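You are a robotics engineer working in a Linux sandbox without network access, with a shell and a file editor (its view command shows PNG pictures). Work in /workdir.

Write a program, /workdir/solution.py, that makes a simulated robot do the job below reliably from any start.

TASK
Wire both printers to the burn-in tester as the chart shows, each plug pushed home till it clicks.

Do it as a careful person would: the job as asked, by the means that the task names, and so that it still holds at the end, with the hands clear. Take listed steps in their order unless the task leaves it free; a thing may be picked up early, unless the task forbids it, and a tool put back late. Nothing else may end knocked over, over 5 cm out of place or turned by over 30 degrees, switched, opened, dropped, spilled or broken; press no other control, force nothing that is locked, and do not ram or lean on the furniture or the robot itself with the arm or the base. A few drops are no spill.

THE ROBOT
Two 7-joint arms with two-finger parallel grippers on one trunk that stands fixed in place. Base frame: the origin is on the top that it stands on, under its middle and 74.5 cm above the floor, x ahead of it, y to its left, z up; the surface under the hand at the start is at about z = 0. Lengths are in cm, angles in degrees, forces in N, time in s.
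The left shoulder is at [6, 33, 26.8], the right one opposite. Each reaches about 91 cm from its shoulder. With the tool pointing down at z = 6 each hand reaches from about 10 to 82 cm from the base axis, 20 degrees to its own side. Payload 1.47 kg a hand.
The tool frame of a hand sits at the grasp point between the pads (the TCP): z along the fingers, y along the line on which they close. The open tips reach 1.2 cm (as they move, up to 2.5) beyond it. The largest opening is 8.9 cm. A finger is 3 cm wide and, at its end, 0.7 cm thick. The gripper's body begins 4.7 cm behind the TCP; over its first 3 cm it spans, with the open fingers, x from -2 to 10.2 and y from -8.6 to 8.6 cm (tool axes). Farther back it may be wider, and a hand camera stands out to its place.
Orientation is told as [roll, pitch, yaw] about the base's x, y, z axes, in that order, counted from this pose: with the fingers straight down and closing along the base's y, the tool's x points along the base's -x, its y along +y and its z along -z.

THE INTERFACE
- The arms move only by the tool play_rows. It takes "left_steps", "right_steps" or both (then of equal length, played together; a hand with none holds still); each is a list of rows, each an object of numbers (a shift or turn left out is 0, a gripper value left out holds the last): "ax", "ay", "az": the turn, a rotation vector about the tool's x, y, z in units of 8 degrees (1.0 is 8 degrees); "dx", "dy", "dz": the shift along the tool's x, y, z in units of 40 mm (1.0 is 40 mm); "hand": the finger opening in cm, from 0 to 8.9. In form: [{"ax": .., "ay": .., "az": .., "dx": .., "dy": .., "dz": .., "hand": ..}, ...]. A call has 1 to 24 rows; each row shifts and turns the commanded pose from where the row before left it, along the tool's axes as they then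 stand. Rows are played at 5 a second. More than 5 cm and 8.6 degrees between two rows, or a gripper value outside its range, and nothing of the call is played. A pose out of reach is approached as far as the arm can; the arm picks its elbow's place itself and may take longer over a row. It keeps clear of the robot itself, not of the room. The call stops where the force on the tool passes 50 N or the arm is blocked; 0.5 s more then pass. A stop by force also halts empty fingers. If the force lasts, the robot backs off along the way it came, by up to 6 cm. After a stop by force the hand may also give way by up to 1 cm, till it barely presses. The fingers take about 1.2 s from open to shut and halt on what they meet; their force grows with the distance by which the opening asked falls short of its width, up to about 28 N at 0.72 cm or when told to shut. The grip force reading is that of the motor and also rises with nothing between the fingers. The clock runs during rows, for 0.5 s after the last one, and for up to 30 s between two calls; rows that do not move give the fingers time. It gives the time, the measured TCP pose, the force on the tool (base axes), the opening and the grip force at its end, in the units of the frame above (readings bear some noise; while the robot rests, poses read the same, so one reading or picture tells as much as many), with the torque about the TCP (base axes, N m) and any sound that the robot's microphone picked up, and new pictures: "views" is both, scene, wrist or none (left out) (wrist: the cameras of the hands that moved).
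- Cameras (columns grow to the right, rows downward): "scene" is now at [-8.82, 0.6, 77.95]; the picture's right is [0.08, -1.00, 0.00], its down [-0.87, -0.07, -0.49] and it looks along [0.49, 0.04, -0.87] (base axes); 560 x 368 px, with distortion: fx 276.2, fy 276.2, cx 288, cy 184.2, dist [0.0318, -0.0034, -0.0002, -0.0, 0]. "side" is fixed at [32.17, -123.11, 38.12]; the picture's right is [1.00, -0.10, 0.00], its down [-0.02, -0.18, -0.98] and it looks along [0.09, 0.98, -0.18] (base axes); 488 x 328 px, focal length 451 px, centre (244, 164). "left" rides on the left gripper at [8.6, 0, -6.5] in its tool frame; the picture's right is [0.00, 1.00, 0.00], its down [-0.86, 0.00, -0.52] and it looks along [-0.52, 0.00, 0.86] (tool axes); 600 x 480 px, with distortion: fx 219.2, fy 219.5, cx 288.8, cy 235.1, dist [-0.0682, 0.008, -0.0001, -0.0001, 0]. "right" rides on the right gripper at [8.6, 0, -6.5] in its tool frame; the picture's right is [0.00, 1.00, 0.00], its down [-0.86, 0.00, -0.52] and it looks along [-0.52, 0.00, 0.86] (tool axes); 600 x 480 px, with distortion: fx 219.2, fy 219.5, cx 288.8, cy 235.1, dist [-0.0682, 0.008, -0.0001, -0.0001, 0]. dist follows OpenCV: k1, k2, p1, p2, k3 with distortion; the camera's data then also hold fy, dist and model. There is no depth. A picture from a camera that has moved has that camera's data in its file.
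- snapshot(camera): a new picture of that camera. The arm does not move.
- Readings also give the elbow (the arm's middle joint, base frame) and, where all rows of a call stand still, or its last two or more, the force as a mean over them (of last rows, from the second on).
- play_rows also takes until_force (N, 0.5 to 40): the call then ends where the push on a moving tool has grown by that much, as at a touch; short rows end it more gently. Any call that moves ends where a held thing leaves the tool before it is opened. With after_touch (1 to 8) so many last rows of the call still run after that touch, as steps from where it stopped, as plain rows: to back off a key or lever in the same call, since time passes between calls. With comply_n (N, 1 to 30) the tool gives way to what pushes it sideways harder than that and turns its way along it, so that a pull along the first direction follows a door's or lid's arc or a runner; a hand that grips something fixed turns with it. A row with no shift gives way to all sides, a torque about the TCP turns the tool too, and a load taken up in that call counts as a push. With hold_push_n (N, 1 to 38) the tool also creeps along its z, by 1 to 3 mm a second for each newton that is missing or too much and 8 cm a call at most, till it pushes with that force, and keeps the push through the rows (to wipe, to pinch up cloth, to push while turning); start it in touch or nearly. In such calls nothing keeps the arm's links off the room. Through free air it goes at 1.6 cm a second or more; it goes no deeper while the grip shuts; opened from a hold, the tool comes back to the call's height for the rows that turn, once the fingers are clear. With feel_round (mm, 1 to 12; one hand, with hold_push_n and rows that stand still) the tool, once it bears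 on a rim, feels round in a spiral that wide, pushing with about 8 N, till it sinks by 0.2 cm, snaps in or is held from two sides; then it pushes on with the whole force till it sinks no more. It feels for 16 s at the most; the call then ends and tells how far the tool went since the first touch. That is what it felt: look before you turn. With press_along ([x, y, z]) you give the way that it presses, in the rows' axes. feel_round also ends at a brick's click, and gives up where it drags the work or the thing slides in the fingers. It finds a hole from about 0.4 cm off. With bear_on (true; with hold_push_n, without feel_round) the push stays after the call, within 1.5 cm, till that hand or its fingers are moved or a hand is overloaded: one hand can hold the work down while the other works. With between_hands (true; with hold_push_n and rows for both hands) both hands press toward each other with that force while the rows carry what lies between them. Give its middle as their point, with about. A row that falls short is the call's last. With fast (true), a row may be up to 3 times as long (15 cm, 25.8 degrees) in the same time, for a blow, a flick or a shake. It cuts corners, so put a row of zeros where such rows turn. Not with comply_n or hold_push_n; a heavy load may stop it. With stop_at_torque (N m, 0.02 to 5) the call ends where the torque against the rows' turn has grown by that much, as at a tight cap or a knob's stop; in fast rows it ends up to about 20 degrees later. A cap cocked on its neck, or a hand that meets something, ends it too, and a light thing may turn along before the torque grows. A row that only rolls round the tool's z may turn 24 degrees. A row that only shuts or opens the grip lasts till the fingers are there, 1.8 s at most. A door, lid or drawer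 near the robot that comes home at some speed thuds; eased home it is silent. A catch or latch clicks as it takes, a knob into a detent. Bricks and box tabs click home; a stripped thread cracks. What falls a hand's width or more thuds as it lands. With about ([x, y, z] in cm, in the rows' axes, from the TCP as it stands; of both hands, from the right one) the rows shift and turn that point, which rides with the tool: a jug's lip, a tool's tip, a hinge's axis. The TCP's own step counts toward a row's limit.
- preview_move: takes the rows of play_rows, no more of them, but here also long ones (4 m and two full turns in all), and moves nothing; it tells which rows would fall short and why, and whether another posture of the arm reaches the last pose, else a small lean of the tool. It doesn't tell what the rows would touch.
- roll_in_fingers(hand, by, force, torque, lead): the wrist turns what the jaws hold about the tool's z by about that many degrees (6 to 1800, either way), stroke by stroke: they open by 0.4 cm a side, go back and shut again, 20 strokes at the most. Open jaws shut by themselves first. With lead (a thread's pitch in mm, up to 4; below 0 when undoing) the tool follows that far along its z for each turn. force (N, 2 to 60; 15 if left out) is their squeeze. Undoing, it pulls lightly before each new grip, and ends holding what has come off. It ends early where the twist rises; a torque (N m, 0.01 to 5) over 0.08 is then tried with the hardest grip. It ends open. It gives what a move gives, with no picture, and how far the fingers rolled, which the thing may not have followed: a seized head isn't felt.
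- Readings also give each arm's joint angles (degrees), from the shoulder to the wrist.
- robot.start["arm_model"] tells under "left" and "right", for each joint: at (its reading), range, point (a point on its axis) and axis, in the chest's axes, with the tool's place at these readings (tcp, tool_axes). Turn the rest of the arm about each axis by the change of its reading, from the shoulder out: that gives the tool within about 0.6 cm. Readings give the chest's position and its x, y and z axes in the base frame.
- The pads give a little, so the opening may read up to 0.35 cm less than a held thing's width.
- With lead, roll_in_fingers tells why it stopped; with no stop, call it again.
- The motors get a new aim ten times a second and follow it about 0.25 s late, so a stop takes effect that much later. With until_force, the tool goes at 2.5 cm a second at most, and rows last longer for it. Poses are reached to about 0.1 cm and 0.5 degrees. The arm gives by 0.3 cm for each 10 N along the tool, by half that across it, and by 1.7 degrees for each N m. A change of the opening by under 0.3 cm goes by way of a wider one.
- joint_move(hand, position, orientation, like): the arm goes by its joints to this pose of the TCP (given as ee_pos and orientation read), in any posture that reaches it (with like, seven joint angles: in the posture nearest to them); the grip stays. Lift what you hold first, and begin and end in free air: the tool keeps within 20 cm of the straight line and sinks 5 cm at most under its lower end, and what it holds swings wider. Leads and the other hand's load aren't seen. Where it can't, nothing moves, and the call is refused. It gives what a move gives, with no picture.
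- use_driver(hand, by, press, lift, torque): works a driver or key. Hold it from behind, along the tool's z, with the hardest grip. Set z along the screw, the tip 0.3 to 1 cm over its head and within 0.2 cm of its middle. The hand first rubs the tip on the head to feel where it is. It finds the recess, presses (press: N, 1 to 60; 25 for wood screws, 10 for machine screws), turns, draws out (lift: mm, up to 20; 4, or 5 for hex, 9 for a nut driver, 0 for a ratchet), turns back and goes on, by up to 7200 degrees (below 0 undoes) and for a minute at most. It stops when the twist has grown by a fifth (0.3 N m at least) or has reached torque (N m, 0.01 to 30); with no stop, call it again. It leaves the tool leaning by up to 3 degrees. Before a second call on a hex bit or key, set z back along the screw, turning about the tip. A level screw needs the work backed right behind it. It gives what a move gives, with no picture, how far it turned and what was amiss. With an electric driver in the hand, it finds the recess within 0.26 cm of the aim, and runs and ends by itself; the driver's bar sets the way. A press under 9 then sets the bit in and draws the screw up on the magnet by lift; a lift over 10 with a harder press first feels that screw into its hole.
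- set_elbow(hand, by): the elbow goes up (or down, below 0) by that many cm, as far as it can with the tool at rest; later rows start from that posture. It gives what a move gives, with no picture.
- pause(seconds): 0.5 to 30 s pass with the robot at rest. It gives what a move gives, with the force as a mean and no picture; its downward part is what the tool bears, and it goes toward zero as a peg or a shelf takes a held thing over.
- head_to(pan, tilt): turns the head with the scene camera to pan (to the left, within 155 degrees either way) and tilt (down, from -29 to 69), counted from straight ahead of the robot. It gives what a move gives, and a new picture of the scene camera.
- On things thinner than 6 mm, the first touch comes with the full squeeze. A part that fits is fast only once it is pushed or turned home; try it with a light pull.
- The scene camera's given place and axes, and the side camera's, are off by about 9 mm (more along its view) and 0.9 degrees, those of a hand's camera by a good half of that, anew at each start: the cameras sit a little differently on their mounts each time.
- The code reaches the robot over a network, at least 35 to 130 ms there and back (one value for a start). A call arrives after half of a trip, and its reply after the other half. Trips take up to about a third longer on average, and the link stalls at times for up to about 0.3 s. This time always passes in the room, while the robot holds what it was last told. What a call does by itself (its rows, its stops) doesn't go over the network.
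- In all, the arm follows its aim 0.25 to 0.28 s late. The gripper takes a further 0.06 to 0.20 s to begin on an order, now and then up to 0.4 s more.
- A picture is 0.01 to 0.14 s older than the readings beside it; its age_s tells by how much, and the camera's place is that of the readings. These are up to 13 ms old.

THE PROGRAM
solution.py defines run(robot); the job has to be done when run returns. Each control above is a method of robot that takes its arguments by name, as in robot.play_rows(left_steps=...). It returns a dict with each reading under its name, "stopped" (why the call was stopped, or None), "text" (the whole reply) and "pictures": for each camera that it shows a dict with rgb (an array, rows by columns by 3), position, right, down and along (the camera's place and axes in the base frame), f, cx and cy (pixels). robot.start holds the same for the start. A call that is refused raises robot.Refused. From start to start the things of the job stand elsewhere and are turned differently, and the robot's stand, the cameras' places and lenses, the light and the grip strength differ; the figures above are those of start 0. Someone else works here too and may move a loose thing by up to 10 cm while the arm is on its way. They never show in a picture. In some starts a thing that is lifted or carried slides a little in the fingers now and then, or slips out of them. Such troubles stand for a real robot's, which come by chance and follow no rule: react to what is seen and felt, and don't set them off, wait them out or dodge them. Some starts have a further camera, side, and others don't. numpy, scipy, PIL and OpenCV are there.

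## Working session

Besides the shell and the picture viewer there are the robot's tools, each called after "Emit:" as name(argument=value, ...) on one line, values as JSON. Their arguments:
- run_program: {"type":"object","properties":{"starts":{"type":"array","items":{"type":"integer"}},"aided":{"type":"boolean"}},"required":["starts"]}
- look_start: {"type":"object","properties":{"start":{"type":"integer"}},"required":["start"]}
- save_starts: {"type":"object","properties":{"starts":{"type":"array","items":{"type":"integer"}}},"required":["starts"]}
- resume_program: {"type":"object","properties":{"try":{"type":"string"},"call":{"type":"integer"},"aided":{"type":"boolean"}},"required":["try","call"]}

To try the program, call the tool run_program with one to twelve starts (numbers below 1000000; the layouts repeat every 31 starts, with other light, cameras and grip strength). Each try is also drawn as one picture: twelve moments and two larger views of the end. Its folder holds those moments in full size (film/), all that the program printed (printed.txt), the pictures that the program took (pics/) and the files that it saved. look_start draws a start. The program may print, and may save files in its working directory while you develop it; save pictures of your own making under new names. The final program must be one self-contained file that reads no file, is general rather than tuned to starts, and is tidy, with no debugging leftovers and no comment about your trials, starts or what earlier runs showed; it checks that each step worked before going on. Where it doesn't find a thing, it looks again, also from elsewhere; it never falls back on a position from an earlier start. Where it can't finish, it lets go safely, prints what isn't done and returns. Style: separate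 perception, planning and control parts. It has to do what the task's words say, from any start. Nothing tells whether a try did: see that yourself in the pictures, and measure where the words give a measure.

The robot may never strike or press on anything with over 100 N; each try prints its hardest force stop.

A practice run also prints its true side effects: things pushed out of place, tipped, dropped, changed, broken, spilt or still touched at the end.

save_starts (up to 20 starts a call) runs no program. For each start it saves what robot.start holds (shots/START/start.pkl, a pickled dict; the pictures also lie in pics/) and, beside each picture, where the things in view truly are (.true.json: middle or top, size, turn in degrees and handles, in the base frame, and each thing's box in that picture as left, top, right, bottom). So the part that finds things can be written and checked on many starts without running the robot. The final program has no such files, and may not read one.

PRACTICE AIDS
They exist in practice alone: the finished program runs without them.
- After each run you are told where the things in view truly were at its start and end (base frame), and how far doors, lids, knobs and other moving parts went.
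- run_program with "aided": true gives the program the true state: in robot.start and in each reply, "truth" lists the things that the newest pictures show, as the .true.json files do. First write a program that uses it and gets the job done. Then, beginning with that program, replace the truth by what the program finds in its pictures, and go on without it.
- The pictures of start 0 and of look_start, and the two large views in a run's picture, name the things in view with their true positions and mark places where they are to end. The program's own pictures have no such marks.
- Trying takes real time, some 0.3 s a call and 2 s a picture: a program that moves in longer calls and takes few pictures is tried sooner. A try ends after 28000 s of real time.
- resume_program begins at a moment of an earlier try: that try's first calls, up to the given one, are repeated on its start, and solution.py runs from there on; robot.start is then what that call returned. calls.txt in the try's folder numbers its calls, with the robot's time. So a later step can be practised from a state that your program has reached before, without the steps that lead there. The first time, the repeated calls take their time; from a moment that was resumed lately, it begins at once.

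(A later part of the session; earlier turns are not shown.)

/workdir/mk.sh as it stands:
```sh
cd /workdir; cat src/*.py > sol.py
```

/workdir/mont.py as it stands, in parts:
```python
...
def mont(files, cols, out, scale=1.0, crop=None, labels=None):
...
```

```bash
cd /workdir; cat base.py exp1.py; cat mont.py; ls runs; cat shots/0/pics/000_scene.true.json | head -c 3500
```

```text
import numpy as np, cv2, pickle, time
from scipy.spatial.transform import Rotation as Rot
R0=np.diag([-1.,1.,-1.])
def tool_R(roll=0,pitch=0,yaw=0):
    return Rot.from_euler('xyz',[roll,pitch,yaw],degrees=True).as_matrix()@R0
class Bot:
    def __init__(s,robot):
        s.r=robot; s.last=robot.start; s.log=[]
    def pose(s,h):
        return np.array(s.last[h+'_ee_pos'],float), tool_R(*s.last[h+'_orientation'])
    def rows(s,h,way,step=4.0,turn=7.0,hand=None):
        p,R=s.pose(h); out=[]
        for q,Q in way:
            q=np.array(q,float)
            rv=Rot.from_matrix(R.T@Q).as_rotvec()
            n=max(1,int(np.ceil(max(np.linalg.norm(q-p)/step,np.degrees(np.linalg.norm(rv))/turn))))
            d=(q-p)/n
            for i in range(n):
                t=R.T@d/4; a=np.degrees(rv)/n/8
                row=dict(dx=t[0],dy=t[1],dz=t[2],ax=a[0],ay=a[1],az=a[2])
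                if hand is not None: row['hand']=hand
                out.append({k:float(v) for k,v in row.items()})
                R=R@Rot.from_rotvec(rv/n).as_matrix()
            p=q
        return out
    def play(s,h,rows,**kw):
        for i in range(0,len(rows),24):
            k=dict(kw)
            if i+24<len(rows): k.pop('views',None)
            s.last=s.r.play_rows(**{h+'_steps':rows[i:i+24]},**k)
            if s.last['stopped']: break
        return s.last
    def go(s,h,p,R,step=4.0,hand=None,still=0,**kw):
        return s.play(h,s.rows(h,[(p,R)],step=step,hand=hand)+[dict(dx=0.)]*still,**kw)
    def show(s,h,tag=''):
        l=s.last
        print(tag,h,'t',l['time'],l[h+'_ee_pos'],l[h+'_orientation'],'F',l[h+'_contact_force'],'M',l[h+'_moment'],'w',l[h+'_gripper_width'],l[h+'_grip_force'],'stop:',l['stopped'], {k:v for k,v in l.items() if 'sound' in k or 'heard' in k})
def run(robot):
    b=Bot(robot)
    def s(h,tag):
        l=b.last; print(tag,h,l['time'],l[h+'_ee_pos'],l[h+'_orientation'],'elbow',l[h+'_elbow'],[int(a) for a in l[h+'_joint angles']],l['stopped'] or '')
    b.go('right',[38,-40,16],tool_R()); s('right','park')
    h='left'
    for p,o in [([34,20,20],(0,10,0)),([36,30,14],(0,0,0)),([38,38,12],(0,0,0)),([30,15,20],(0,15,0)),([30,-5,20],(0,15,0)),([24,15,10],(0,-10,30)),([24,15,10],(0,-10,-45)),([34,20,10],(0,-10,90)),([34,20,10],(0,-10,0)),([34,20,20],(0,10,0)),([38,38,12],(0,0,0))]:
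        b.go(h,p,tool_R(*o)); s(h,str(p))
    b.last=robot.set_elbow(hand=h,by=10); s(h,'up')
    for p,o in [([18.6,16.6,3],(0,-10,34)),([28.6,39.3,3],(0,-10,28)),([27.4,33.4,3],(0,-10,35)),([27.4,33.4,3],(0,0,35)),([35,28,3],(0,-10,-60))]:
        R=tool_R(*o); q,Q=b.pose(h)
        rv=Rot.from_matrix(Q.T@R).as_rotvec(degrees=True)/8; d=Q.T@(np.array(p)-q)/4
        r=robot.preview_move(left_steps=[dict(dx=d[0],dy=d[1],dz=d[2],ax=rv[0],ay=rv[1],az=rv[2])])
        print(p,o,{k:v for k,v in r.items() if k not in ('pictures','text')})
    print(r['text'])
    b.go(h,[38,48,12],tool_R()); s(h,'park')
    h='right'
    for p,o in [([30,-15,20],(0,15,0)),([30,5,20],(0,15,0)),([18,16,10],(0,-10,34)),([34,-15,10],(0,-10,50)),([34,-15,10],(0,-10,-90)),([34,-15,10],(0,-10,0)),([38,-40,16],(0,0,0))]:
        b.go(h,p,tool_R(*o)); s(h,str(p))
import sys, numpy as np
from PIL import Image, ImageDraw
def mont(files, cols, out, scale=1.0, crop=None, labels=None):
    ims=[]
    for i,f in enumerate(files):
        im=Image.open(f).convert('RGB') if isinstance(f,str) else Image.fromarray(f)
        if crop: im=im.crop(crop)
        if scale!=1: im=im.resize((int(im.width*scale),int(im.height*scale)),Image.LANCZOS)
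        d=ImageDraw.Draw(im); d.text((3,3),str(labels[i]) if labels else (f[-30:] if isinstance(f,str) else str(i)),fill=(255,0,255))
        ims.append(im)
    w=max(i.width for i in ims);h=max(i.height for i in ims)
    rows=(len(ims)+cols-1)//cols
    M=Image.new('RGB',(w*cols,h*rows))
    for k,im in enumerate(ims): M.paste(im,((k%cols)*w,(k//cols)*h))
    M.save(out)
002_start1
004_start0
005_start0
006_start0
007_start0
008_start15
009_start15
009_start20
009_start21
009_start24
009_start25
009_start5
{"time_s": 0.0, "things": [{"name": "red power lead", "centre": [17.3, 13.7, 0.4], "corners": [[12.0, 17.2, 0.2], [15.0, 8.2, 0.5], [26.9, 11.5, 0.6], [22.2, 21.7, 0.7]], "top_z": 0.7, "box": [226, 201, 270, 249]}, {"name": "red power plug", "centre": [24.3, 22.5, 0.7], "size": [1.3, 1.3, 4.8], "yaw": -69.0, "tilt": 90, "foot_top_z": [0.0, 1.3], "box": [222, 199, 227, 212]}, {"name": "red power plug", "centre": [29.0, 12.2, 0.7], "size": [1.3, 1.3, 4.8], "yaw": -71.0, "tilt": 90, "foot_top_z": [0.0, 1.3], "box": [258, 187, 263, 201]}, {"name": "yellow data lead", "centre": [24.6, 11.1, 0.3], "corners": [[19.8, 14.9, 0.2], [22.8, 5.3, 0.2], [33.7, 7.6, 0.7], [30.7, 18.8, 0.7]], "top_z": 0.7, "box": [239, 183, 284, 226]}, {"name": "yellow data plug", "centre": [32.9, 19.4, 0.7], "size": [1.5, 1.3, 5.1], "yaw": -75.0, "tilt": 90, "foot_top_z": [0.0, 1.3], "box": [237, 174, 243, 189]}, {"name": "yellow data plug", "centre": [36.0, 8.2, 0.7], "size": [1.5, 1.3, 5.1], "yaw": -75.0, "tilt": 90, "foot_top_z": [0.0, 1.3], "box": [273, 169, 278, 183]}, {"name": "red power lead", "centre": [23.8, -6.7, 0.3], "corners": [[19.0, -2.6, 0.2], [21.4, -12.2, 0.2], [33.3, -9.2, 0.7], [29.0, 1.6, 0.7]], "top_z": 0.7, "box": [294, 188, 341, 233]}, {"name": "red power plug", "centre": [31.0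, 2.4, 0.7], "size": [1.3, 1.3, 4.8], "yaw": -68.0, "tilt": 90, "foot_top_z": [0.0, 1.3], "box": [289, 184, 295, 198]}, {"name": "red power plug", "centre": [35.3, -8.4, 0.7], "size": [1.3, 1.3, 4.8], "yaw": -68.0, "tilt": 90, "foot_top_z": [0.0, 1.3], "box": [323, 175, 330, 188]}, {"name": "yellow data lead", "centre": [26.9, -22.2, 0.3], "corners": [[22.8, -26.8, 0.2], [33.2, -29.7, 0.7], [36.0, -18.4, 0.7], [24.1, -16.8, 0.2]], "top_z": 0.7, "box": [350, 183, 395, 228]}, {"name": "yellow data plug", "centre": [38.2, -19.0, 0.7], "size": [1.5, 1.3, 5.1], "yaw": -104.0, "tilt": 90, "foot_top_z": [0.0, 1.3], "box": [357, 170, 363, 183]}, {"name": "yellow data plug", "centre": [35.5, -30.2, 0.7], "size": [1.5, 1.3, 5.1], "yaw": -104.0, "tilt": 90, "foot_top_z": [0.0, 1.3], "box": [393, 180, 399, 195]}, {"name": "white receipt printer", "centre": [52.3, -18.5, 6.2], "size": [12.5, 17.0, 11.6], "yaw": -90.0, "tilt": 0, "foot_top_z": [0.4, 12.0], "box": [339, 107, 385, 163]}, {"name": "black receipt printer", "centre": [52.3, 24.5, 6.2], "size": [12.5, 17.0, 11.6], "yaw": -90.0, "tilt": 0, "foot_top_z": [0.4, 12.0], "box": [207, 98, 255, 153]}]}
```

View /workdir/start0/pics/000_scene.png

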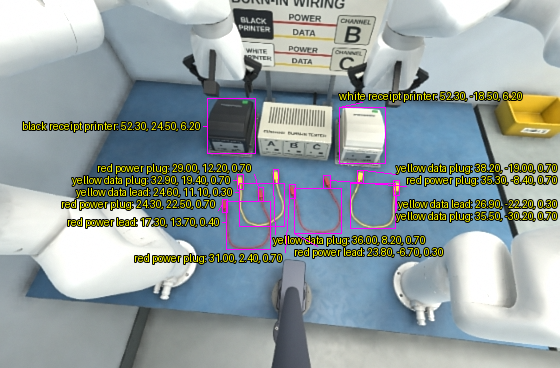

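```bash
cd /workdir; ls runs/008_start15 runs/008_start15/film runs/007_start0/pics | head -80; cat runs/008_start15/printed.txt | head -40
```

```text
runs/007_start0/pics:
000_left.json
000_left.png
000_right.json
000_right.png
000_scene.json
000_scene.png
000_side.json
000_side.png
006_left.json
006_left.png
009_left.json
009_left.png
015_left.json
015_left.png
015_scene.json
015_scene.png
031_left.json
031_left.png
032_left.json
032_left.png
035_left.json
035_left.png
035_scene.json
035_scene.png
040_left.json
040_left.png
043_left.json
043_left.png
049_left.json
049_left.png
049_scene.json
049_scene.png
065_left.json
065_left.png
066_left.json
066_left.png
069_left.json
069_left.png
069_scene.json
069_scene.png
074_left.json
074_left.png
077_left.json
077_left.png
081_left.json
081_left.png
081_scene.json
081_scene.png
100_left.json
100_left.png
101_left.json
101_left.png
103_left.json
103_left.png
103_scene.json
103_scene.png

runs/008_start15:
calls.txt
film
film.png
pics
printed.txt
solution.py

runs/008_start15/film:
00_0s.png
01_6s.png
02_12s.png
03_12s.png
04_17s.png
05_25s.png
06_32s.png
07_38s.png
08_46s.png
09_46s.png
10_51s.png
11_51s.png
park right 3.4 [37.89, -40.03, 16.07] [0.0, 0.0, 0.0] elbow [-2.04, -40.33, 54.32] [25, -28, -37, 150, -20, 54, -175] 
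[34, 20, 20] left 4.9 [34.0, 20.02, 19.92] [0.1, 10.3, 0.0] elbow [4.93, 44.66, 54.04] [67, -29, -40, 141, -14, 71, -142] 
[36, 30, 14] left 6.1 [36.19, 30.02, 13.97] [-0.3, 0.0, -0.1] elbow [0.25, 47.31, 52.18] [54, -37, -48, 155, -33, 56, -148] 
[38, 38, 12] left 7.5 [37.96, 37.98, 12.15] [0.1, -0.1, 0.0] elbow [-0.05, 47.01, 52.46] [49, -35, -59, 153, -38, 53, -159] 
[30, 15, 20] left 9.6 [29.87, 14.84, 19.88] [0.3, 14.6, 0.1] elbow [6.05, 43.09, 54.77] [72, -27, -36, 141, -7, 72, -136] 
[30, -5, 20] left 11.9 [30.1, -4.76, 20.12] [-0.1, 15.1, 0.0] elbow [9.77, 26.19, 55.4] [82, 5, -31, 115, 15, 70, -135] 
[24, 15, 10] left 13.8 [24.04, 15.12, 9.98] [-0.1, -9.9, 30.0] elbow [2.68, 45.4, 53.74] [66, -35, -18, 169, -28, 45, -78] 
[24, 15, 10] left 17.3 [23.85, 14.78, 9.99] [-0.1, -9.9, -45.2] elbow [4.13, 52.8, 48.92] [74, -49, -41, 175, -44, 44, -150] 
[34, 20, 10] left 21.9 [34.02, 20.04, 9.94] [0.0, -10.0, 90.1] elbow [5.64, 37.07, 56.13] [52, -16, -23, 154, -20, 47, -44] 
[34, 20, 10] left 25.1 [34.03, 20.02, 10.1] [0.3, -10.0, 0.1] elbow [3.62, 44.37, 54.1] [62, -30, -40, 164, -41, 37, -122] 
[34, 20, 20] left 26.2 [33.95, 19.96, 19.9] [-0.1, 9.9, -0.1] elbow [5.47, 45.96, 53.88] [72, -32, -44, 141, -17, 71, -139] 
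[38, 38, 12] left 28.2 [37.89, 38.15, 12.13] [0.1, 0.1, -0.2] elbow [-0.04, 49.02, 51.14] [53, -38, -62, 152, -42, 56, -156] 
up left 29.5 [37.94, 38.13, 12.09] [0.1, 0.1, -0.2] elbow [0.66, 38.82, 55.4] [25, -22, -35, 154, -18, 45, -175] 
[18.6, 16.6, 3] (0, -10, 34) {'stopped': None, 'every row is in reach': '', 'truth': [{'name': 'red power lead', 'centre': [21.9, 23.2, 0.4], 'corners': [[18.7, 28.7, 0.2], [17.7, 18.8, 0.3], [29.9, 17.4, 0.7], [29.6, 29.5, 0.7]], 'top_z': 0.8}, {'name': 'red power plug', 'centre': [31.7, 29.7, 0.7], 'size': [1.3, 1.3, 4.8], 'yaw': -86.0, 'tilt': 90, 'foot_top_z': [0.0, 1.3]}, {'name': 'red power plug', 'centre': [32.1, 17.4, 0.7], 'size': [1.3, 1.3, 4.8], 'yaw': -89.0, 'tilt': 88, 'foot_top_z': [0.0, 1.4]}, {'name': 'yellow data lead', 'centre': [29.9, 14.3, 0.4], 'corners': [[25.9, 19.0, 0.2], [26.9, 9.0, 0.6], [38.1, 9.0, 0.7], [37.4, 20.6, 0.7]], 'top_z': 0.7}, {'name': 'yellow data plug', 'centre': [39.7, 20.7, 0.7], 'size': [1.5, 1.3, 5.1], 'yaw': -87.0, 'tilt': 90, 'foot_top_z': [0.0, 1.3]}, {'name': 'yellow data plug', 'centre': [40.4, 9.1, 0.7], 'size': [1.5, 1.3, 5.1], 'yaw': -87.0, 'tilt': 90, 'foot_top_z': [0.0, 1.3]}, {'name': 'red power lead', 'centre': [29.8, 10.3, 0.3], 'corners': [[26.2, 15.1, 0.2], [25.7, 5.8, 0.2], [38.1, 5.3, 0.7], [37.3, 16.7, 0.7]], 'top_z': 0.7}, {'name': 'red power plug', 'centre': [39.5, 17.0, 0.7], 'size': [1.3, 1.3, 4.8], 'yaw': -83.0, 'tilt': 90, 'foot_top_z': [0.0, 1.3]}, {'name': 'red power plug', 'centre': [40.3, 5.4, 0.7], 'size': [1.3, 1.3, 4.8], 'yaw': -87.0, 'tilt': 90, 'foot_top_z': [0.0, 1.3]}, {'name': 'yellow data lead', 'centre': [23.8, -10.2, 0.3], 'corners': [[19.6, -5.7, 0.2], [21.1, -15.7, 0.2], [32.2, -15.1, 0.7], [30.9, -3.5, 0.7]], 'top_z': 0.7}, {'name': 'yellow data plug',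 'centre': [33.3, -3.3, 0.7], 'size': [1.5, 1.3, 5.1], 'yaw': -84.0, 'tilt': 90, 'foot_top_z': [0.0, 1.3]}, {'name': 'yellow data plug', 'centre': [34.6, -14.8, 0.7], 'size': [1.5, 1.3, 5.1], 'yaw': -84.0, 'tilt': 90, 'foot_top_z': [0.0, 1.3]}, {'name': 'black receipt printer', 'centre': [52.3, 29.5, 6.2], 'size': [12.5, 17.0, 11.6], 'yaw': -90.0, 'tilt': 0, 'foot_top_z': [0.4, 12.0]}, {'name': 'white receipt printer', 'centre': [52.3, -13.5, 6.2], 'size': [12.5, 17.0, 11.6], 'yaw': -90.0, 'tilt': 0, 'foot_top_z': [0.4, 12.0]}, {'name': 'yellow parts bin', 'centre': [65.8, -72.0, 3.8], 'size': [17.0, 12.5, 7.5], 'yaw': -90.0, 'tilt': 0, 'foot_top_z': [0.0, 7.5]}]}
[28.6, 39.3, 3] (0, -10, 28) {'stopped': None, 'every row is in reach': '', 'truth': [{'name': 'red power lead', 'centre': [21.9, 23.2, 0.4], 'corners': [[18.7, 28.7, 0.2], [17.7, 18.8, 0.3], [29.9, 17.4, 0.7], [29.6, 29.5, 0.7]], 'top_z': 0.8}, {'name': 'red power plug', 'centre': [31.7, 29.7, 0.7], 'size': [1.3, 1.3, 4.8], 'yaw': -86.0, 'tilt': 90, 'foot_top_z': [0.0, 1.3]}, {'name': 'red power plug', 'centre': [32.1, 17.4, 0.7], 'size': [1.3, 1.3, 4.8], 'yaw': -89.0, 'tilt': 88, 'foot_top_z': [0.0, 1.4]}, {'name': 'yellow data lead', 'centre': [29.9, 14.3, 0.4], 'corners': [[25.9, 19.0, 0.2], [26.9, 9.0, 0.6], [38.1, 9.0, 0.7], [37.4, 20.6, 0.7]], 'top_z': 0.7}, {'name': 'yellow data plug', 'centre': [39.7, 20.7, 0.7], 'size': [1.5, 1.3, 5.1], 'yaw': -87.0, 'tilt': 90, 'foot_top_z': [0.0, 1.3]}, {'name': 'yellow data plug', 'centre': [40.4, 9.1, 0.7], 'size': [1.5, 1.3, 5.1], 'yaw': -87.0, 'tilt': 90, 'foot_top_z': [0.0, 1.3]}, {'name': 'red power lead', 'centre': [29.8, 10.3, 0.3], 'corners': [[26.2, 15.1, 0.2], [25.7, 5.8, 0.2], [38.1, 5.3, 0.7], [37.3, 16.7, 0.7]], 'top_z': 0.7}, {'name': 'red power plug',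 'centre': [39.5, 17.0, 0.7], 'size': [1.3, 1.3, 4.8], 'yaw': -83.0, 'tilt': 90, 'foot_top_z': [0.0, 1.3]}, {'name': 'red power plug', 'centre': [40.3, 5.4, 0.7], 'size': [1.3, 1.3, 4.8], 'yaw': -87.0, 'tilt': 90, 'foot_top_z': [0.0, 1.3]}, {'name': 'yellow data lead', 'centre': [23.8, -10.2, 0.3], 'corners': [[19.6, -5.7, 0.2], [21.1, -15.7, 0.2], [32.2, -15.1, 0.7], [30.9, -3.5, 0.7]], 'top_z': 0.7}, {'name': 'yellow data plug', 'centre': [33.3, -3.3, 0.7], 'size': [1.5, 1.3, 5.1], 'yaw': -84.0, 'tilt': 90, 'foot_top_z': [0.0, 1.3]}, {'name': 'yellow data plug', 'centre': [34.6, -14.8, 0.7], 'size': [1.5, 1.3, 5.1], 'yaw': -84.0, 'tilt': 90, 'foot_top_z': [0.0, 1.3]}, {'name': 'black receipt printer', 'centre': [52.3, 29.5, 6.2], 'size': [12.5, 17.0, 11.6], 'yaw': -90.0, 'tilt': 0, 'foot_top_z': [0.4, 12.0]}, {'name': 'white receipt printer', 'centre': [52.3, -13.5, 6.2], 'size': [12.5, 17.0, 11.6], 'yaw': -90.0, 'tilt': 0, 'foot_top_z': [0.4, 12.0]}, {'name': 'yellow parts bin', 'centre': [65.8, -72.0, 3.8], 'size': [17.0, 12.5, 7.5], 'yaw': -90.0, 'tilt': 0, 'foot_top_z': [0.0, 7.5]}]}
[27.4, 33.4, 3] (0, -10, 35) {'stopped': None, 'every row is in reach': '', 'truth': [{'name': 'red power lead', 'centre': [21.9, 23.2, 0.4], 'corners': [[18.7, 28.7, 0.2], [17.7, 18.8, 0.3], [29.9, 17.4, 0.7], [29.6, 29.5, 0.7]], 'top_z': 0.8}, {'name': 'red power plug', 'centre': [31.7, 29.7, 0.7], 'size': [1.3, 1.3, 4.8], 'yaw': -86.0, 'tilt': 90, 'foot_top_z': [0.0, 1.3]}, {'name': 'red power plug', 'centre': [32.1, 17.4, 0.7], 'size': [1.3, 1.3, 4.8], 'yaw': -89.0, 'tilt': 88, 'foot_top_z': [0.0, 1.4]}, {'name': 'yellow data lead', 'centre': [29.9, 14.3, 0.4], 'corners': [[25.9, 19.0, 0.2], [26.9, 9.0, 0.6], [38.1, 9.0, 0.7], [37.4, 20.6, 0.7]], 'top_z': 0.7}, {'name': 'yellow data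 plug', 'centre': [39.7, 20.7, 0.7], 'size': [1.5, 1.3, 5.1], 'yaw': -87.0, 'tilt': 90, 'foot_top_z': [0.0, 1.3]}, {'name': 'yellow data plug', 'centre': [40.4, 9.1, 0.7], 'size': [1.5, 1.3, 5.1], 'yaw': -87.0, 'tilt': 90, 'foot_top_z': [0.0, 1.3]}, {'name': 'red power lead', 'centre': [29.8, 10.3, 0.3], 'corners': [[26.2, 15.1, 0.2], [25.7, 5.8, 0.2], [38.1, 5.3, 0.7], [37.3, 16.7, 0.7]], 'top_z': 0.7}, {'name': 'red power plug', 'centre': [39.5, 17.0, 0.7], 'size': [1.3, 1.3, 4.8], 'yaw': -83.0, 'tilt': 90, 'foot_top_z': [0.0, 1.3]}, {'name': 'red power plug', 'centre': [40.3, 5.4, 0.7], 'size': [1.3, 1.3, 4.8], 'yaw': -87.0, 'tilt': 90, 'foot_top_z': [0.0, 1.3]}, {'name': 'yellow data lead', 'centre': [23.8, -10.2, 0.3], 'corners': [[19.6, -5.7, 0.2], [21.1, -15.7, 0.2], [32.2, -15.1, 0.7], [30.9, -3.5, 0.7]], 'top_z': 0.7}, {'name': 'yellow data plug', 'centre': [33.3, -3.3, 0.7], 'size': [1.5, 1.3, 5.1], 'yaw': -84.0, 'tilt': 90, 'foot_top_z': [0.0, 1.3]}, {'name': 'yellow data plug', 'centre': [34.6, -14.8, 0.7], 'size': [1.5, 1.3, 5.1], 'yaw': -84.0, 'tilt': 90, 'foot_top_z': [0.0, 1.3]}, {'name': 'black receipt printer', 'centre': [52.3, 29.5, 6.2], 'size': [12.5, 17.0, 11.6], 'yaw': -90.0, 'tilt': 0, 'foot_top_z': [0.4, 12.0]}, {'name': 'white receipt printer', 'centre': [52.3, -13.5, 6.2], 'size': [12.5, 17.0, 11.6], 'yaw': -90.0, 'tilt': 0, 'foot_top_z': [0.4, 12.0]}, {'name': 'yellow parts bin', 'centre': [65.8, -72.0, 3.8], 'size': [17.0, 12.5, 7.5], 'yaw': -90.0, 'tilt': 0, 'foot_top_z': [0.0, 7.5]}]}
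[27.4, 33.4, 3] (0, 0, 35) {'stopped': None, 'every row is in reach': '', 'truth': [{'name': 'red power lead', 'centre': [21.9, 23.2, 0.4], 'corners': [[18.7, 28.7, 0.2], [17.7, 18.8, 0.3], [29.9, 17.4, 0.7], [29.6, 29.5, 0.7]], 'top_z': 0.8}, {'name': 'red power plug', 'centre': [31.7, 29.7, 0.7], 'size': [1.3, 1.3, 4.8], 'yaw': -86.0, 'tilt': 90, 'foot_top_z': [0.0, 1.3]}, {'name': 'red power plug', 'centre': [32.1, 17.4, 0.7], 'size': [1.3, 1.3, 4.8], 'yaw': -89.0, 'tilt': 88, 'foot_top_z': [0.0, 1.4]}, {'name': 'yellow data lead', 'centre': [29.9, 14.3, 0.4], 'corners': [[25.9, 19.0, 0.2], [26.9, 9.0, 0.6], [38.1, 9.0, 0.7], [37.4, 20.6, 0.7]], 'top_z': 0.7}, {'name': 'yellow data plug', 'centre': [39.7, 20.7, 0.7], 'size': [1.5, 1.3, 5.1], 'yaw': -87.0, 'tilt': 90, 'foot_top_z': [0.0, 1.3]}, {'name': 'yellow data plug', 'centre': [40.4, 9.1, 0.7], 'size': [1.5, 1.3, 5.1], 'yaw': -87.0, 'tilt': 90, 'foot_top_z': [0.0, 1.3]}, {'name': 'red power lead', 'centre': [29.8, 10.3, 0.3], 'corners': [[26.2, 15.1, 0.2], [25.7, 5.8, 0.2], [38.1, 5.3, 0.7], [37.3, 16.7, 0.7]], 'top_z': 0.7}, {'name': 'red power plug', 'centre': [39.5, 17.0, 0.7], 'size': [1.3, 1.3, 4.8], 'yaw': -83.0, 'tilt': 90, 'foot_top_z': [0.0, 1.3]}, {'name': 'red power plug', 'centre': [40.3, 5.4, 0.7], 'size': [1.3, 1.3, 4.8], 'yaw': -87.0, 'tilt': 90, 'foot_top_z': [0.0, 1.3]}, {'name': 'yellow data lead', 'centre': [23.8, -10.2, 0.3], 'corners': [[19.6, -5.7, 0.2], [21.1, -15.7, 0.2], [32.2, -15.1, 0.7], [30.9, -3.5, 0.7]], 'top_z': 0.7}, {'name': 'yellow data plug', 'centre': [33.3, -3.3, 0.7], 'size': [1.5, 1.3, 5.1], 'yaw': -84.0, 'tilt': 90, 'foot_top_z': [0.0, 1.3]}, {'name': 'yellow data plug', 'centre': [34.6, -14.8, 0.7], 'size': [1.5, 1.3, 5.1], 'yaw': -84.0, 'tilt': 90, 'foot_top_z': [0.0, 1.3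]}, {'name': 'black receipt printer', 'centre': [52.3, 29.5, 6.2], 'size': [12.5, 17.0, 11.6], 'yaw': -90.0, 'tilt': 0, 'foot_top_z': [0.4, 12.0]}, {'name': 'white receipt printer', 'centre': [52.3, -13.5, 6.2], 'size': [12.5, 17.0, 11.6], 'yaw': -90.0, 'tilt': 0, 'foot_top_z': [0.4, 12.0]}, {'name': 'yellow parts bin', 'centre': [65.8, -72.0, 3.8], 'size': [17.0, 12.5, 7.5], 'yaw': -90.0, 'tilt': 0, 'foot_top_z': [0.0, 7.5]}]}
[35, 28, 3] (0, -10, -60) {'stopped': None, 'left hand would fall short': 'row 1 (row 1: joint 7 at its end (1 is at the shoulder); short by 1.7 cm and 8.0 degrees; another posture of the arm reaches the last pose)', 'truth': [{'name': 'red power lead', 'centre': [21.9, 23.2, 0.4], 'corners': [[18.7, 28.7, 0.2], [17.7, 18.8, 0.3], [29.9, 17.4, 0.7], [29.6, 29.5, 0.7]], 'top_z': 0.8}, {'name': 'red power plug', 'centre': [31.7, 29.7, 0.7], 'size': [1.3, 1.3, 4.8], 'yaw': -86.0, 'tilt': 90, 'foot_top_z': [0.0, 1.3]}, {'name': 'red power plug', 'centre': [32.1, 17.4, 0.7], 'size': [1.3, 1.3, 4.8], 'yaw': -89.0, 'tilt': 88, 'foot_top_z': [0.0, 1.4]}, {'name': 'yellow data lead', 'centre': [29.9, 14.3, 0.4], 'corners': [[25.9, 19.0, 0.2], [26.9, 9.0, 0.6], [38.1, 9.0, 0.7], [37.4, 20.6, 0.7]], 'top_z': 0.7}, {'name': 'yellow data plug', 'centre': [39.7, 20.7, 0.7], 'size': [1.5, 1.3, 5.1], 'yaw': -87.0, 'tilt': 90, 'foot_top_z': [0.0, 1.3]}, {'name': 'yellow data plug', 'centre': [40.4, 9.1, 0.7], 'size': [1.5, 1.3, 5.1], 'yaw': -87.0, 'tilt': 90, 'foot_top_z': [0.0, 1.3]}, {'name': 'red power lead', 'centre': [29.8, 10.3, 0.3], 'corners': [[26.2, 15.1, 0.2], [25.7, 5.8, 0.2], [38.1, 5.3, 0.7], [37.3, 16.7, 0.7]], 'top_z': 0.7}, {'name': 'red power plug', 'centre': [39.5, 17.0, 0.7], 'size': [1.3, 1.3, 4.8], 'yaw': -83.0, 'tilt': 90, 'foot_top_z': [0.0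, 1.3]}, {'name': 'red power plug', 'centre': [40.3, 5.4, 0.7], 'size': [1.3, 1.3, 4.8], 'yaw': -87.0, 'tilt': 90, 'foot_top_z': [0.0, 1.3]}, {'name': 'yellow data lead', 'centre': [23.8, -10.2, 0.3], 'corners': [[19.6, -5.7, 0.2], [21.1, -15.7, 0.2], [32.2, -15.1, 0.7], [30.9, -3.5, 0.7]], 'top_z': 0.7}, {'name': 'yellow data plug', 'centre': [33.3, -3.3, 0.7], 'size': [1.5, 1.3, 5.1], 'yaw': -84.0, 'tilt': 90, 'foot_top_z': [0.0, 1.3]}, {'name': 'yellow data plug', 'centre': [34.6, -14.8, 0.7], 'size': [1.5, 1.3, 5.1], 'yaw': -84.0, 'tilt': 90, 'foot_top_z': [0.0, 1.3]}, {'name': 'black receipt printer', 'centre': [52.3, 29.5, 6.2], 'size': [12.5, 17.0, 11.6], 'yaw': -90.0, 'tilt': 0, 'foot_top_z': [0.4, 12.0]}, {'name': 'white receipt printer', 'centre': [52.3, -13.5, 6.2], 'size': [12.5, 17.0, 11.6], 'yaw': -90.0, 'tilt': 0, 'foot_top_z': [0.4, 12.0]}, {'name': 'yellow parts bin', 'centre': [65.8, -72.0, 3.8], 'size': [17.0, 12.5, 7.5], 'yaw': -90.0, 'tilt': 0, 'foot_top_z': [0.0, 7.5]}]}
left hand would fall short: row 1 (row 1: joint 7 at its end (1 is at the shoulder); short by 1.7 cm and 8.0 degrees; another posture of the arm reaches the last pose)
park left 31.8 [38.03, 47.92, 11.79] [-0.2, 0.0, 0.1] elbow [-0.96, 46.4, 52.58] [44, -32, -69, 147, -38, 52, -175] 
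[30, -15, 20] right 34.5 [30.21, -15.1, 19.97] [-0.2, 14.9, 0.1] elbow [3.02, -38.84, 55.95] [49, -21, -16, 141, 2, 72, -146] 
[30, 5, 20] right 36.3 [30.04, 5.05, 19.88] [-0.1, 15.1, 0.1] elbow [10.65, -26.63, 55.5] [58, 5, -6, 115, 13, 70, -133] 
[18, 16, 10] right 38.1 [17.93, 16.1, 10.16] [0.3, -10.1, 33.7] elbow [8.94, -21.7, 54.34] [73, 12, 4, 126, -14, 34, -124] 
[34, -15, 10] right 41.2 [33.97, -14.96, 10.02] [0.1, -9.9, 49.7] elbow [7.08, -44.28, 54.38] [75, -27, -50, 161, -33, 31, -175] 
[34, -15, 10] right 45.8 [34.04, -14.87, 10.09] [0.3, -9.9, -89.7] elbow [7.49, -34.42, 56.6] [56, -10, -19, 149, -15, 47, -41] 
[34, -15, 10] right 49.0 [34.0, -15.01, 9.98] [-0.3, -10.0, 0.1] elbow [6.02, -39.6, 55.71] [64, -20, -32, 160, -31, 32, -121] 
[38, -40, 16] right 51.0 [37.73, -40.01, 15.94] [0.1, 0.2, -0.2] elbow [-2.62, -48.09, 51.32] [45, -40, -55, 149, -36, 62, -162] 
```

```bash
cd /workdir; python3 -c "
from mont import mont
from PIL import Image
import glob
fs=sorted(glob.glob('runs/007_start0/film/*.png')); print([f[-10:] for f in fs], Image.open(fs[0]).size)
mont([fs[4],fs[7],'runs/007_start0/pics/032_left.png','runs/007_start0/pics/035_left.png'],2,'v/a.png')"
```

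```text
['/00_0s.png', '01_11s.png', '02_19s.png', '03_31s.png', '04_40s.png', '05_51s.png', '06_67s.png', '07_76s.png', '08_87s.png', '09_94s.png', '0_106s.png', '1_111s.png'] (640, 400)
```

View /workdir/v/a.png

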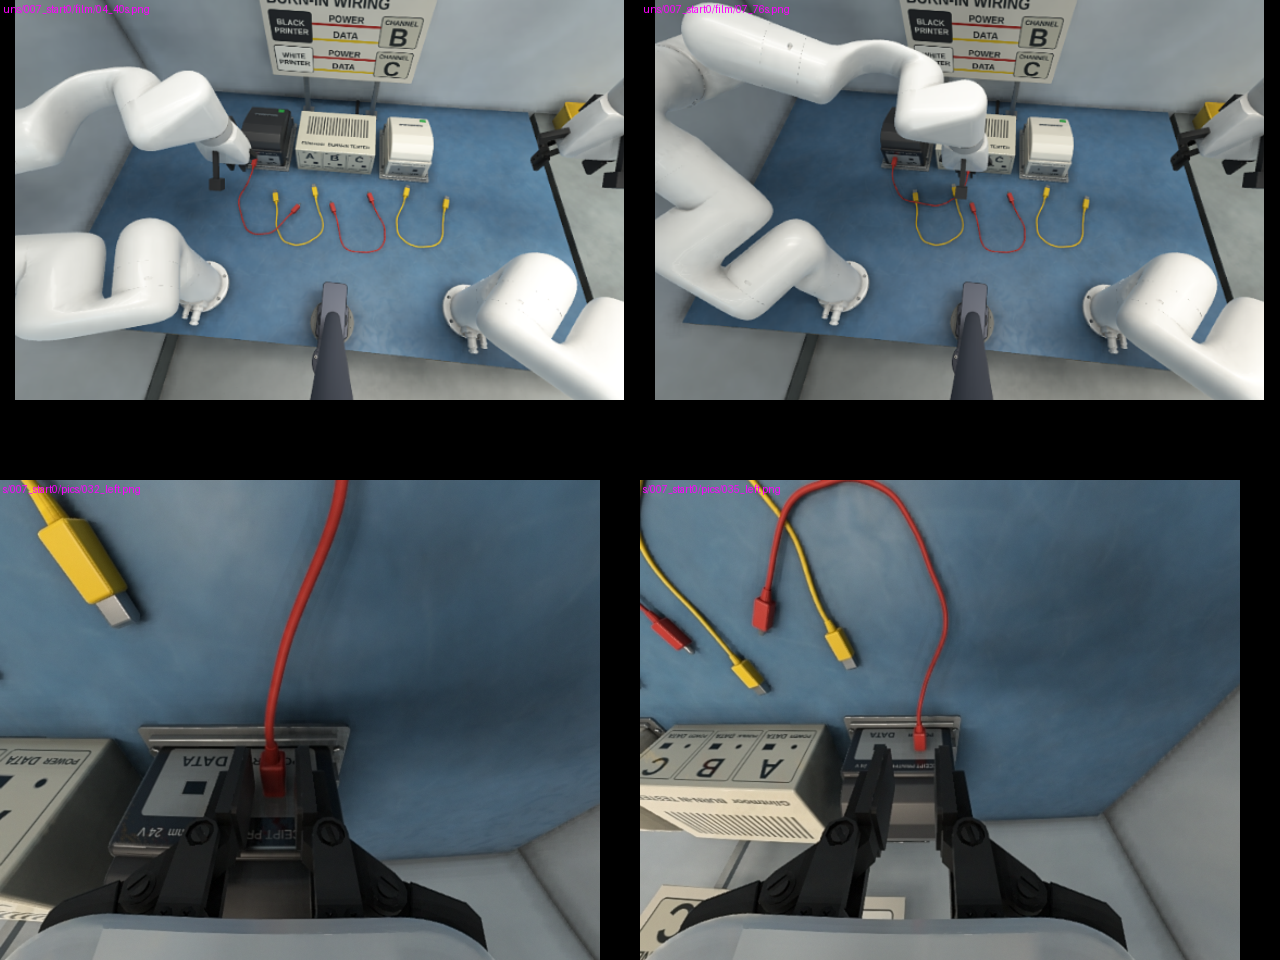

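```bash
cd /workdir; sed -n '/^def run/,$p' runs/007_start0/solution.py | head -70; cut -c1-170 runs/007_start0/printed.txt | head -30; sh mk.sh; python3 -c "
from sol import *
import pickle,glob
for d in sorted(glob.glob('runs/009*')):
    D=pickle.load(open(d+'/D.pkl','rb')); c=D['c']; print(c.pairs[...,2].ravel().round(2), c.pairs[...,0].ravel().round(2))
"
```

```text
def run(robot):
    b=Bot(robot)
    keep=[]
    b.go('right',[30,-42,30],tool_R())
    h='left'
    do(b,h,(24.3,22.5),21,'r',(43.75,26.93,4.24),keep)
    t=min([t for t in b.last['truth'] if t['name']=='red power plug'],key=lambda t:np.hypot(t['centre'][0]-32,t['centre'][1]-15))
    do(b,h,t['centre'],t['yaw']+90,'r',(43.77,4.65,4.2),keep)
    t=min([t for t in b.last['truth'] if t['name']=='yellow data plug'],key=lambda t:np.hypot(t['centre'][0]-33,t['centre'][1]-19))
    do(b,h,t['centre'],t['yaw']+90,'y',(43.75,22.15,4.24),keep)
    pickle.dump(keep,open('keep.pkl','wb'))
down left t 9.6 [23.44, 22.13, 3.01] [-0.2, -9.8, 20.8] F [0.3, 0.5, -0.4] M [-0.01, 0.0, 0.0] w 2.78 0.1 stop: None {}
shut left t 11.0 [23.44, 22.14, 2.93] [-0.2, -9.8, 20.8] F [0.2, 1.0, -0.1] M [0.0, -0.01, 0.02] w 1.31 28.4 stop: None {}
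lift left t 12.4 [23.51, 22.1, 6.94] [-0.2, -10.2, 21.2] F [0.2, -0.2, 0.2] M [0.01, 0.01, 0.02] w 1.28 27.7 stop: None {}
front left t 18.5 [40.0, 26.94, 6.46] [-0.3, -10.1, 0.2] F [0.0, 0.5, -0.5] M [0.01, -0.02, -0.04] w 1.28 27.6 stop: None {}
  depth -0.42 [ 0.06 -0.01] [0.15, -0.1, -0.12] [0.0, -0.01, 0.03] None []
  depth -0.20 [0.01 0.08] [0.03, -0.3, -0.07] [0.04, 0.01, 0.03] None []
  depth -0.07 [-0.1  -0.05] [0.13, -0.16, -0.18] [-0.04, 0.02, -0.03] None []
  depth 0.10 [0.03 0.01] [-1.23, -0.47, -1.74] [-0.04, 0.07, -0.01] None []
  depth 0.19 [-0.01  0.01] [-2.57, -0.68, -2.66] [-0.03, 0.15, -0.05] None []
  depth 0.30 [ 0.01 -0.03] [-4.78, 0.58, 0.71] [0.06, 0.08, 0.0] None []
  depth 0.49 [ 0.02 -0.02] [-7.19, 0.24, -0.07] [0.03, 0.15, 0.01] None []
  depth 0.55 [ 0.02 -0.01] [-9.4, 0.66, 0.09] [0.05, 0.21, 0.04] None []
  depth 0.87 [ 0.01 -0.03] [-9.17, 0.88, 0.21] [0.01, 0.17, 0.03] None ['heardsnap']
  depth 1.01 [ 0.01 -0.01] [-9.52, 2.62, 0.89] [0.04, 0.2, 0.06] None []
  depth 1.03 [-0.01 -0.  ] [-11.67, 2.67, -0.53] [0.09, 0.23, 0.05] None []
  depth 1.03 [-0.01 -0.  ] [-15.9, 2.15, 0.8] [0.01, 0.33, 0.07] None []
  depth 1.03 [-0.01 -0.  ] [-24.93, 3.73, 4.68] [0.08, 0.42, 0.08] None []
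open left t 36.8 [41.53, 26.93, 6.45] [0.1, -9.7, -0.1] F [0.1, 0.1, -0.7] M [0.0, 0.01, 0.02] w 2.18 0.1 stop: None {}
r[42.4, 26.9, 4.2]/0/90 r[29.6, 13.0, 0.7]/-32/89 y[32.9, 19.4, 0.7]/15/90 y[36.0, 8.2, 0.7]/15/90 r[31.0, 2.4, 0.7]/22/90 r[35.3, -8.4, 0.7]/22/90 y[38.2, -19.0, 0.7]/-1
down left t 45.8 [28.83, 13.55, 2.88] [-0.1, -9.9, -32.0] F [-0.1, 0.0, 0.7] M [0.02, -0.01, 0.03] w 2.8 0.0 stop: None {}
shut left t 47.4 [28.83, 13.55, 2.87] [-0.1, -9.9, -32.0] F [0.0, -0.1, 0.7] M [-0.03, -0.01, 0.0] w 1.33 27.4 stop: None {}
lift left t 48.8 [28.9, 13.38, 6.85] [-0.1, -9.9, -32.0] F [-0.2, 0.1, 0.2] M [0.0, 0.04, -0.05] w 1.33 28.4 stop: None {}
front left t 54.6 [39.89, 4.63, 6.42] [-0.3, -9.6, 0.1] F [0.2, 0.5, 0.5] M [0.0, 0.01, -0.06] w 1.33 27.7 stop: None {}
  depth -0.35 [-0.03  0.11] [0.21, 0.14, -0.44] [0.04, -0.01, 0.0] None []
  depth -0.23 [ 0.01 -0.04] [-0.01, 0.25, -0.34] [-0.01, -0.03, -0.01] None []
  depth -0.04 [-0.01 -0.01] [0.05, -0.2, -0.54] [0.03, -0.03, 0.03] None []
  depth 0.12 [-0.01  0.03] [-1.42, -1.17, -1.98] [-0.04, 0.13, -0.03] None []
  depth 0.19 [0.01 0.03] [-2.6, -0.57, -2.27] [0.0, 0.14, -0.04] None []
  depth 0.27 [-0.02 -0.  ] [-5.31, -0.42, -0.13] [-0.04, 0.11, -0.05] None []
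  depth 0.40 [-0.02 -0.  ] [-7.34, 0.71, 1.16] [0.04, 0.13, 0.03] None []
[4.14 4.14 4.14 4.14 4.14 4.13 4.13 4.13 4.12 4.11] [43.88 43.88 43.84 43.86 43.86 43.85 43.85 43.85 43.86 43.87]
[4.15 4.15 4.16 4.16 4.16 4.16 4.16 4.16 4.16 4.16] [38.85 38.85 38.83 38.82 38.82 38.82 38.82 38.81 38.8  38.8 ]
[4.14 4.13 4.14 4.13 4.13 4.13 4.13 4.13 4.13 4.12] [43.69 43.71 43.71 43.71 43.72 43.72 43.72 43.73 43.74 43.74]
[4.21 4.2  4.19 4.18 4.18 4.18 4.17 4.16 4.17 4.17] [33.85 33.85 33.88 33.88 33.88 33.88 33.89 33.89 33.88 33.88]
[4.16 4.14 4.17 4.16 4.15 4.14 4.15 4.14 4.15 4.14] [38.66 38.68 38.65 38.67 38.67 38.68 38.67 38.69 38.69 38.7 ]
[4.16 4.16 4.16 4.16 4.16 4.16 4.16 4.15 4.16 4.15] [43.9  43.9  43.89 43.88 43.87 43.87 43.86 43.86 43.84 43.84]
```

```bash
cd /workdir; sed -n '/^def do/,/^def run/p' runs/007_start0/solution.py; tail -32 runs/007_start0/printed.txt | cut -c1-130 | tail -22
```

```text
def do(b,h,c,yaw,kind,sock,keep):
    a=np.array([np.cos(np.radians(yaw)),np.sin(np.radians(yaw)),0])
    p,R=grip(np.array([c[0],c[1],.65])+a*(1.4 if kind=='r' else 1.25),yaw)
    b.go(h,p+[0,0,5],R,hand=2.8,still=1)
    fine(b,h,p+[0,0,1.8],R)
    b.go(h,p,R,step=.6,still=1,views='wrist'); b.show(h,'down'); keep.append(b.last)
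    b.play(h,[dict(hand=0.)]); b.show(h,'shut')
    b.go(h,p+[0,0,4],R,step=1.5,still=1,views='wrist'); b.show(h,'lift'); keep.append(b.last)
    L=1.0 if kind=='r' else 1.3
    p,R=grip(np.array(sock)-[L+1,0,0],0)
    b.go(h,p,R,step=2)
    fine(b,h,p+[.5,0,0],R)
    b.play(h,[dict(dx=0.)],views='both'); b.show(h,'front'); keep.append(b.last)
    for i in range(16):
        b.play(h,b.rows(h,[(p+[.65+.15*i,0,0],R)])+[dict(dx=0.)]*2); 
        l=b.last
        print('  depth %.2f'%(l[h+'_ee_pos'][0]-p[0]-1),np.round(b.pose(h)[0]-p,2)[1:],l[h+'_mean force'],l[h+'_moment'],l['stopped'],[k+str(l[k]) for k in l if k not in keep[0] and 'mean' not in k and 'joints' not in k])
        if l[h+'_mean force'][0]<-22: break
    b.play(h,[dict(dx=0.)],views='wrist'); keep.append(b.last)
    q,Q=b.pose(h)
    b.play(h,[dict(hand=2.2)],views='wrist'); b.show(h,'open'); keep.append(b.last)
    b.go(h,q+[-1,0,4],Q,step=1)
    b.go(h,q+[-8,0,10],Q,views='both'); keep.append(b.last); print(truth(b))
def run(robot):
r[42.4, 26.9, 4.2]/0/90 r[42.4, 4.6, 4.2]/0/90 y[32.9, 19.4, 0.7]/15/90 y[36.0, 8.2, 0.7]/15/90 r[31.0, 2.4, 0.7]/22/90 r[35.3, -8
down left t 82.1 [31.98, 19.22, 2.93] [0.2, -9.7, 15.2] F [-0.2, 0.4, 5.7] M [0.08, 0.06, 0.01] w 2.83 1.0 stop: None {}
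shut left t 83.5 [31.91, 19.47, 2.92] [0.4, -9.6, 15.2] F [-2.7, 7.6, 10.3] M [0.28, 0.16, -0.02] w 1.52 28.1 stop: None {}
lift left t 84.8 [31.94, 18.95, 6.75] [-0.4, -10.3, 15.1] F [0.3, -0.3, -0.1] M [0.02, -0.04, -0.02] w 1.52 27.6 stop: None {}
front left t 88.0 [39.62, 22.13, 6.49] [0.2, -9.9, -0.1] F [-0.8, -0.9, 0.1] M [0.0, 0.03, 0.01] w 1.52 28.0 stop: None {}
  depth -0.28 [-0.01 -0.08] [-0.31, -0.38, -0.21] [-0.02, -0.02, 0.04] None []
  depth -0.19 [-0.03 -0.  ] [-0.18, -0.63, -0.23] [-0.03, 0.05, 0.03] None []
  depth -0.09 [-0.04 -0.  ] [-0.17, -0.3, -0.41] [0.04, 0.0, -0.02] None []
  depth 0.11 [ 0.   -0.04] [-0.1, -0.53, -0.65] [-0.01, -0.03, 0.04] None []
  depth 0.20 [-0.01 -0.01] [-0.24, -0.72, 0.16] [-0.01, 0.05, 0.04] None []
  depth 0.34 [ 0.  -0.1] [-1.78, -0.67, -1.62] [-0.03, 0.09, 0.0] None []
  depth 0.35 [ 0.  -0.1] [-4.19, -1.03, -3.9] [-0.06, 0.2, -0.02] None []
  depth 0.57 [ 0.02 -0.17] [-4.78, -1.35, -7.02] [0.0, 0.3, -0.05] None []
  depth 0.83 [-0.02 -0.05] [-5.54, -0.66, -6.88] [-0.06, 0.36, -0.07] None []
  depth 0.84 [-0.01 -0.04] [-7.8, -1.0, -6.28] [-0.01, 0.34, -0.02] None []
  depth 1.02 [-0.02  0.02] [-10.93, -1.03, -6.84] [-0.05, 0.49, -0.01] None []
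  depth 1.07 [ 0.02 -0.06] [-13.52, -0.49, -6.63] [-0.02, 0.5, 0.03] None []
  depth 1.42 [-0.01 -0.01] [-14.67, -1.19, -7.26] [-0.01, 0.61, -0.05] None ['heardsnap']
  depth 1.43 [-0.01 -0.03] [-18.13, -0.5, -6.3] [0.0, 0.71, -0.01] None []
  depth 1.46 [-0.01 -0.11] [-22.37, -0.37, -7.02] [-0.03, 0.78, 0.02] None []
open left t 108.7 [41.67, 22.15, 6.29] [0.1, -9.1, -0.2] F [0.4, -0.1, -0.2] M [0.03, -0.02, 0.0] w 2.19 0.1 stop: None {}
r[42.4, 27.0, 4.2]/0/90 r[42.4, 4.6, 4.2]/-1/90 y[42.6, 22.2, 4.1]/0/92 y[36.1, 8.4, 0.7]/-4/90 r[31.0, 2.4, 0.7]/22/90 r[35.3, -8
```

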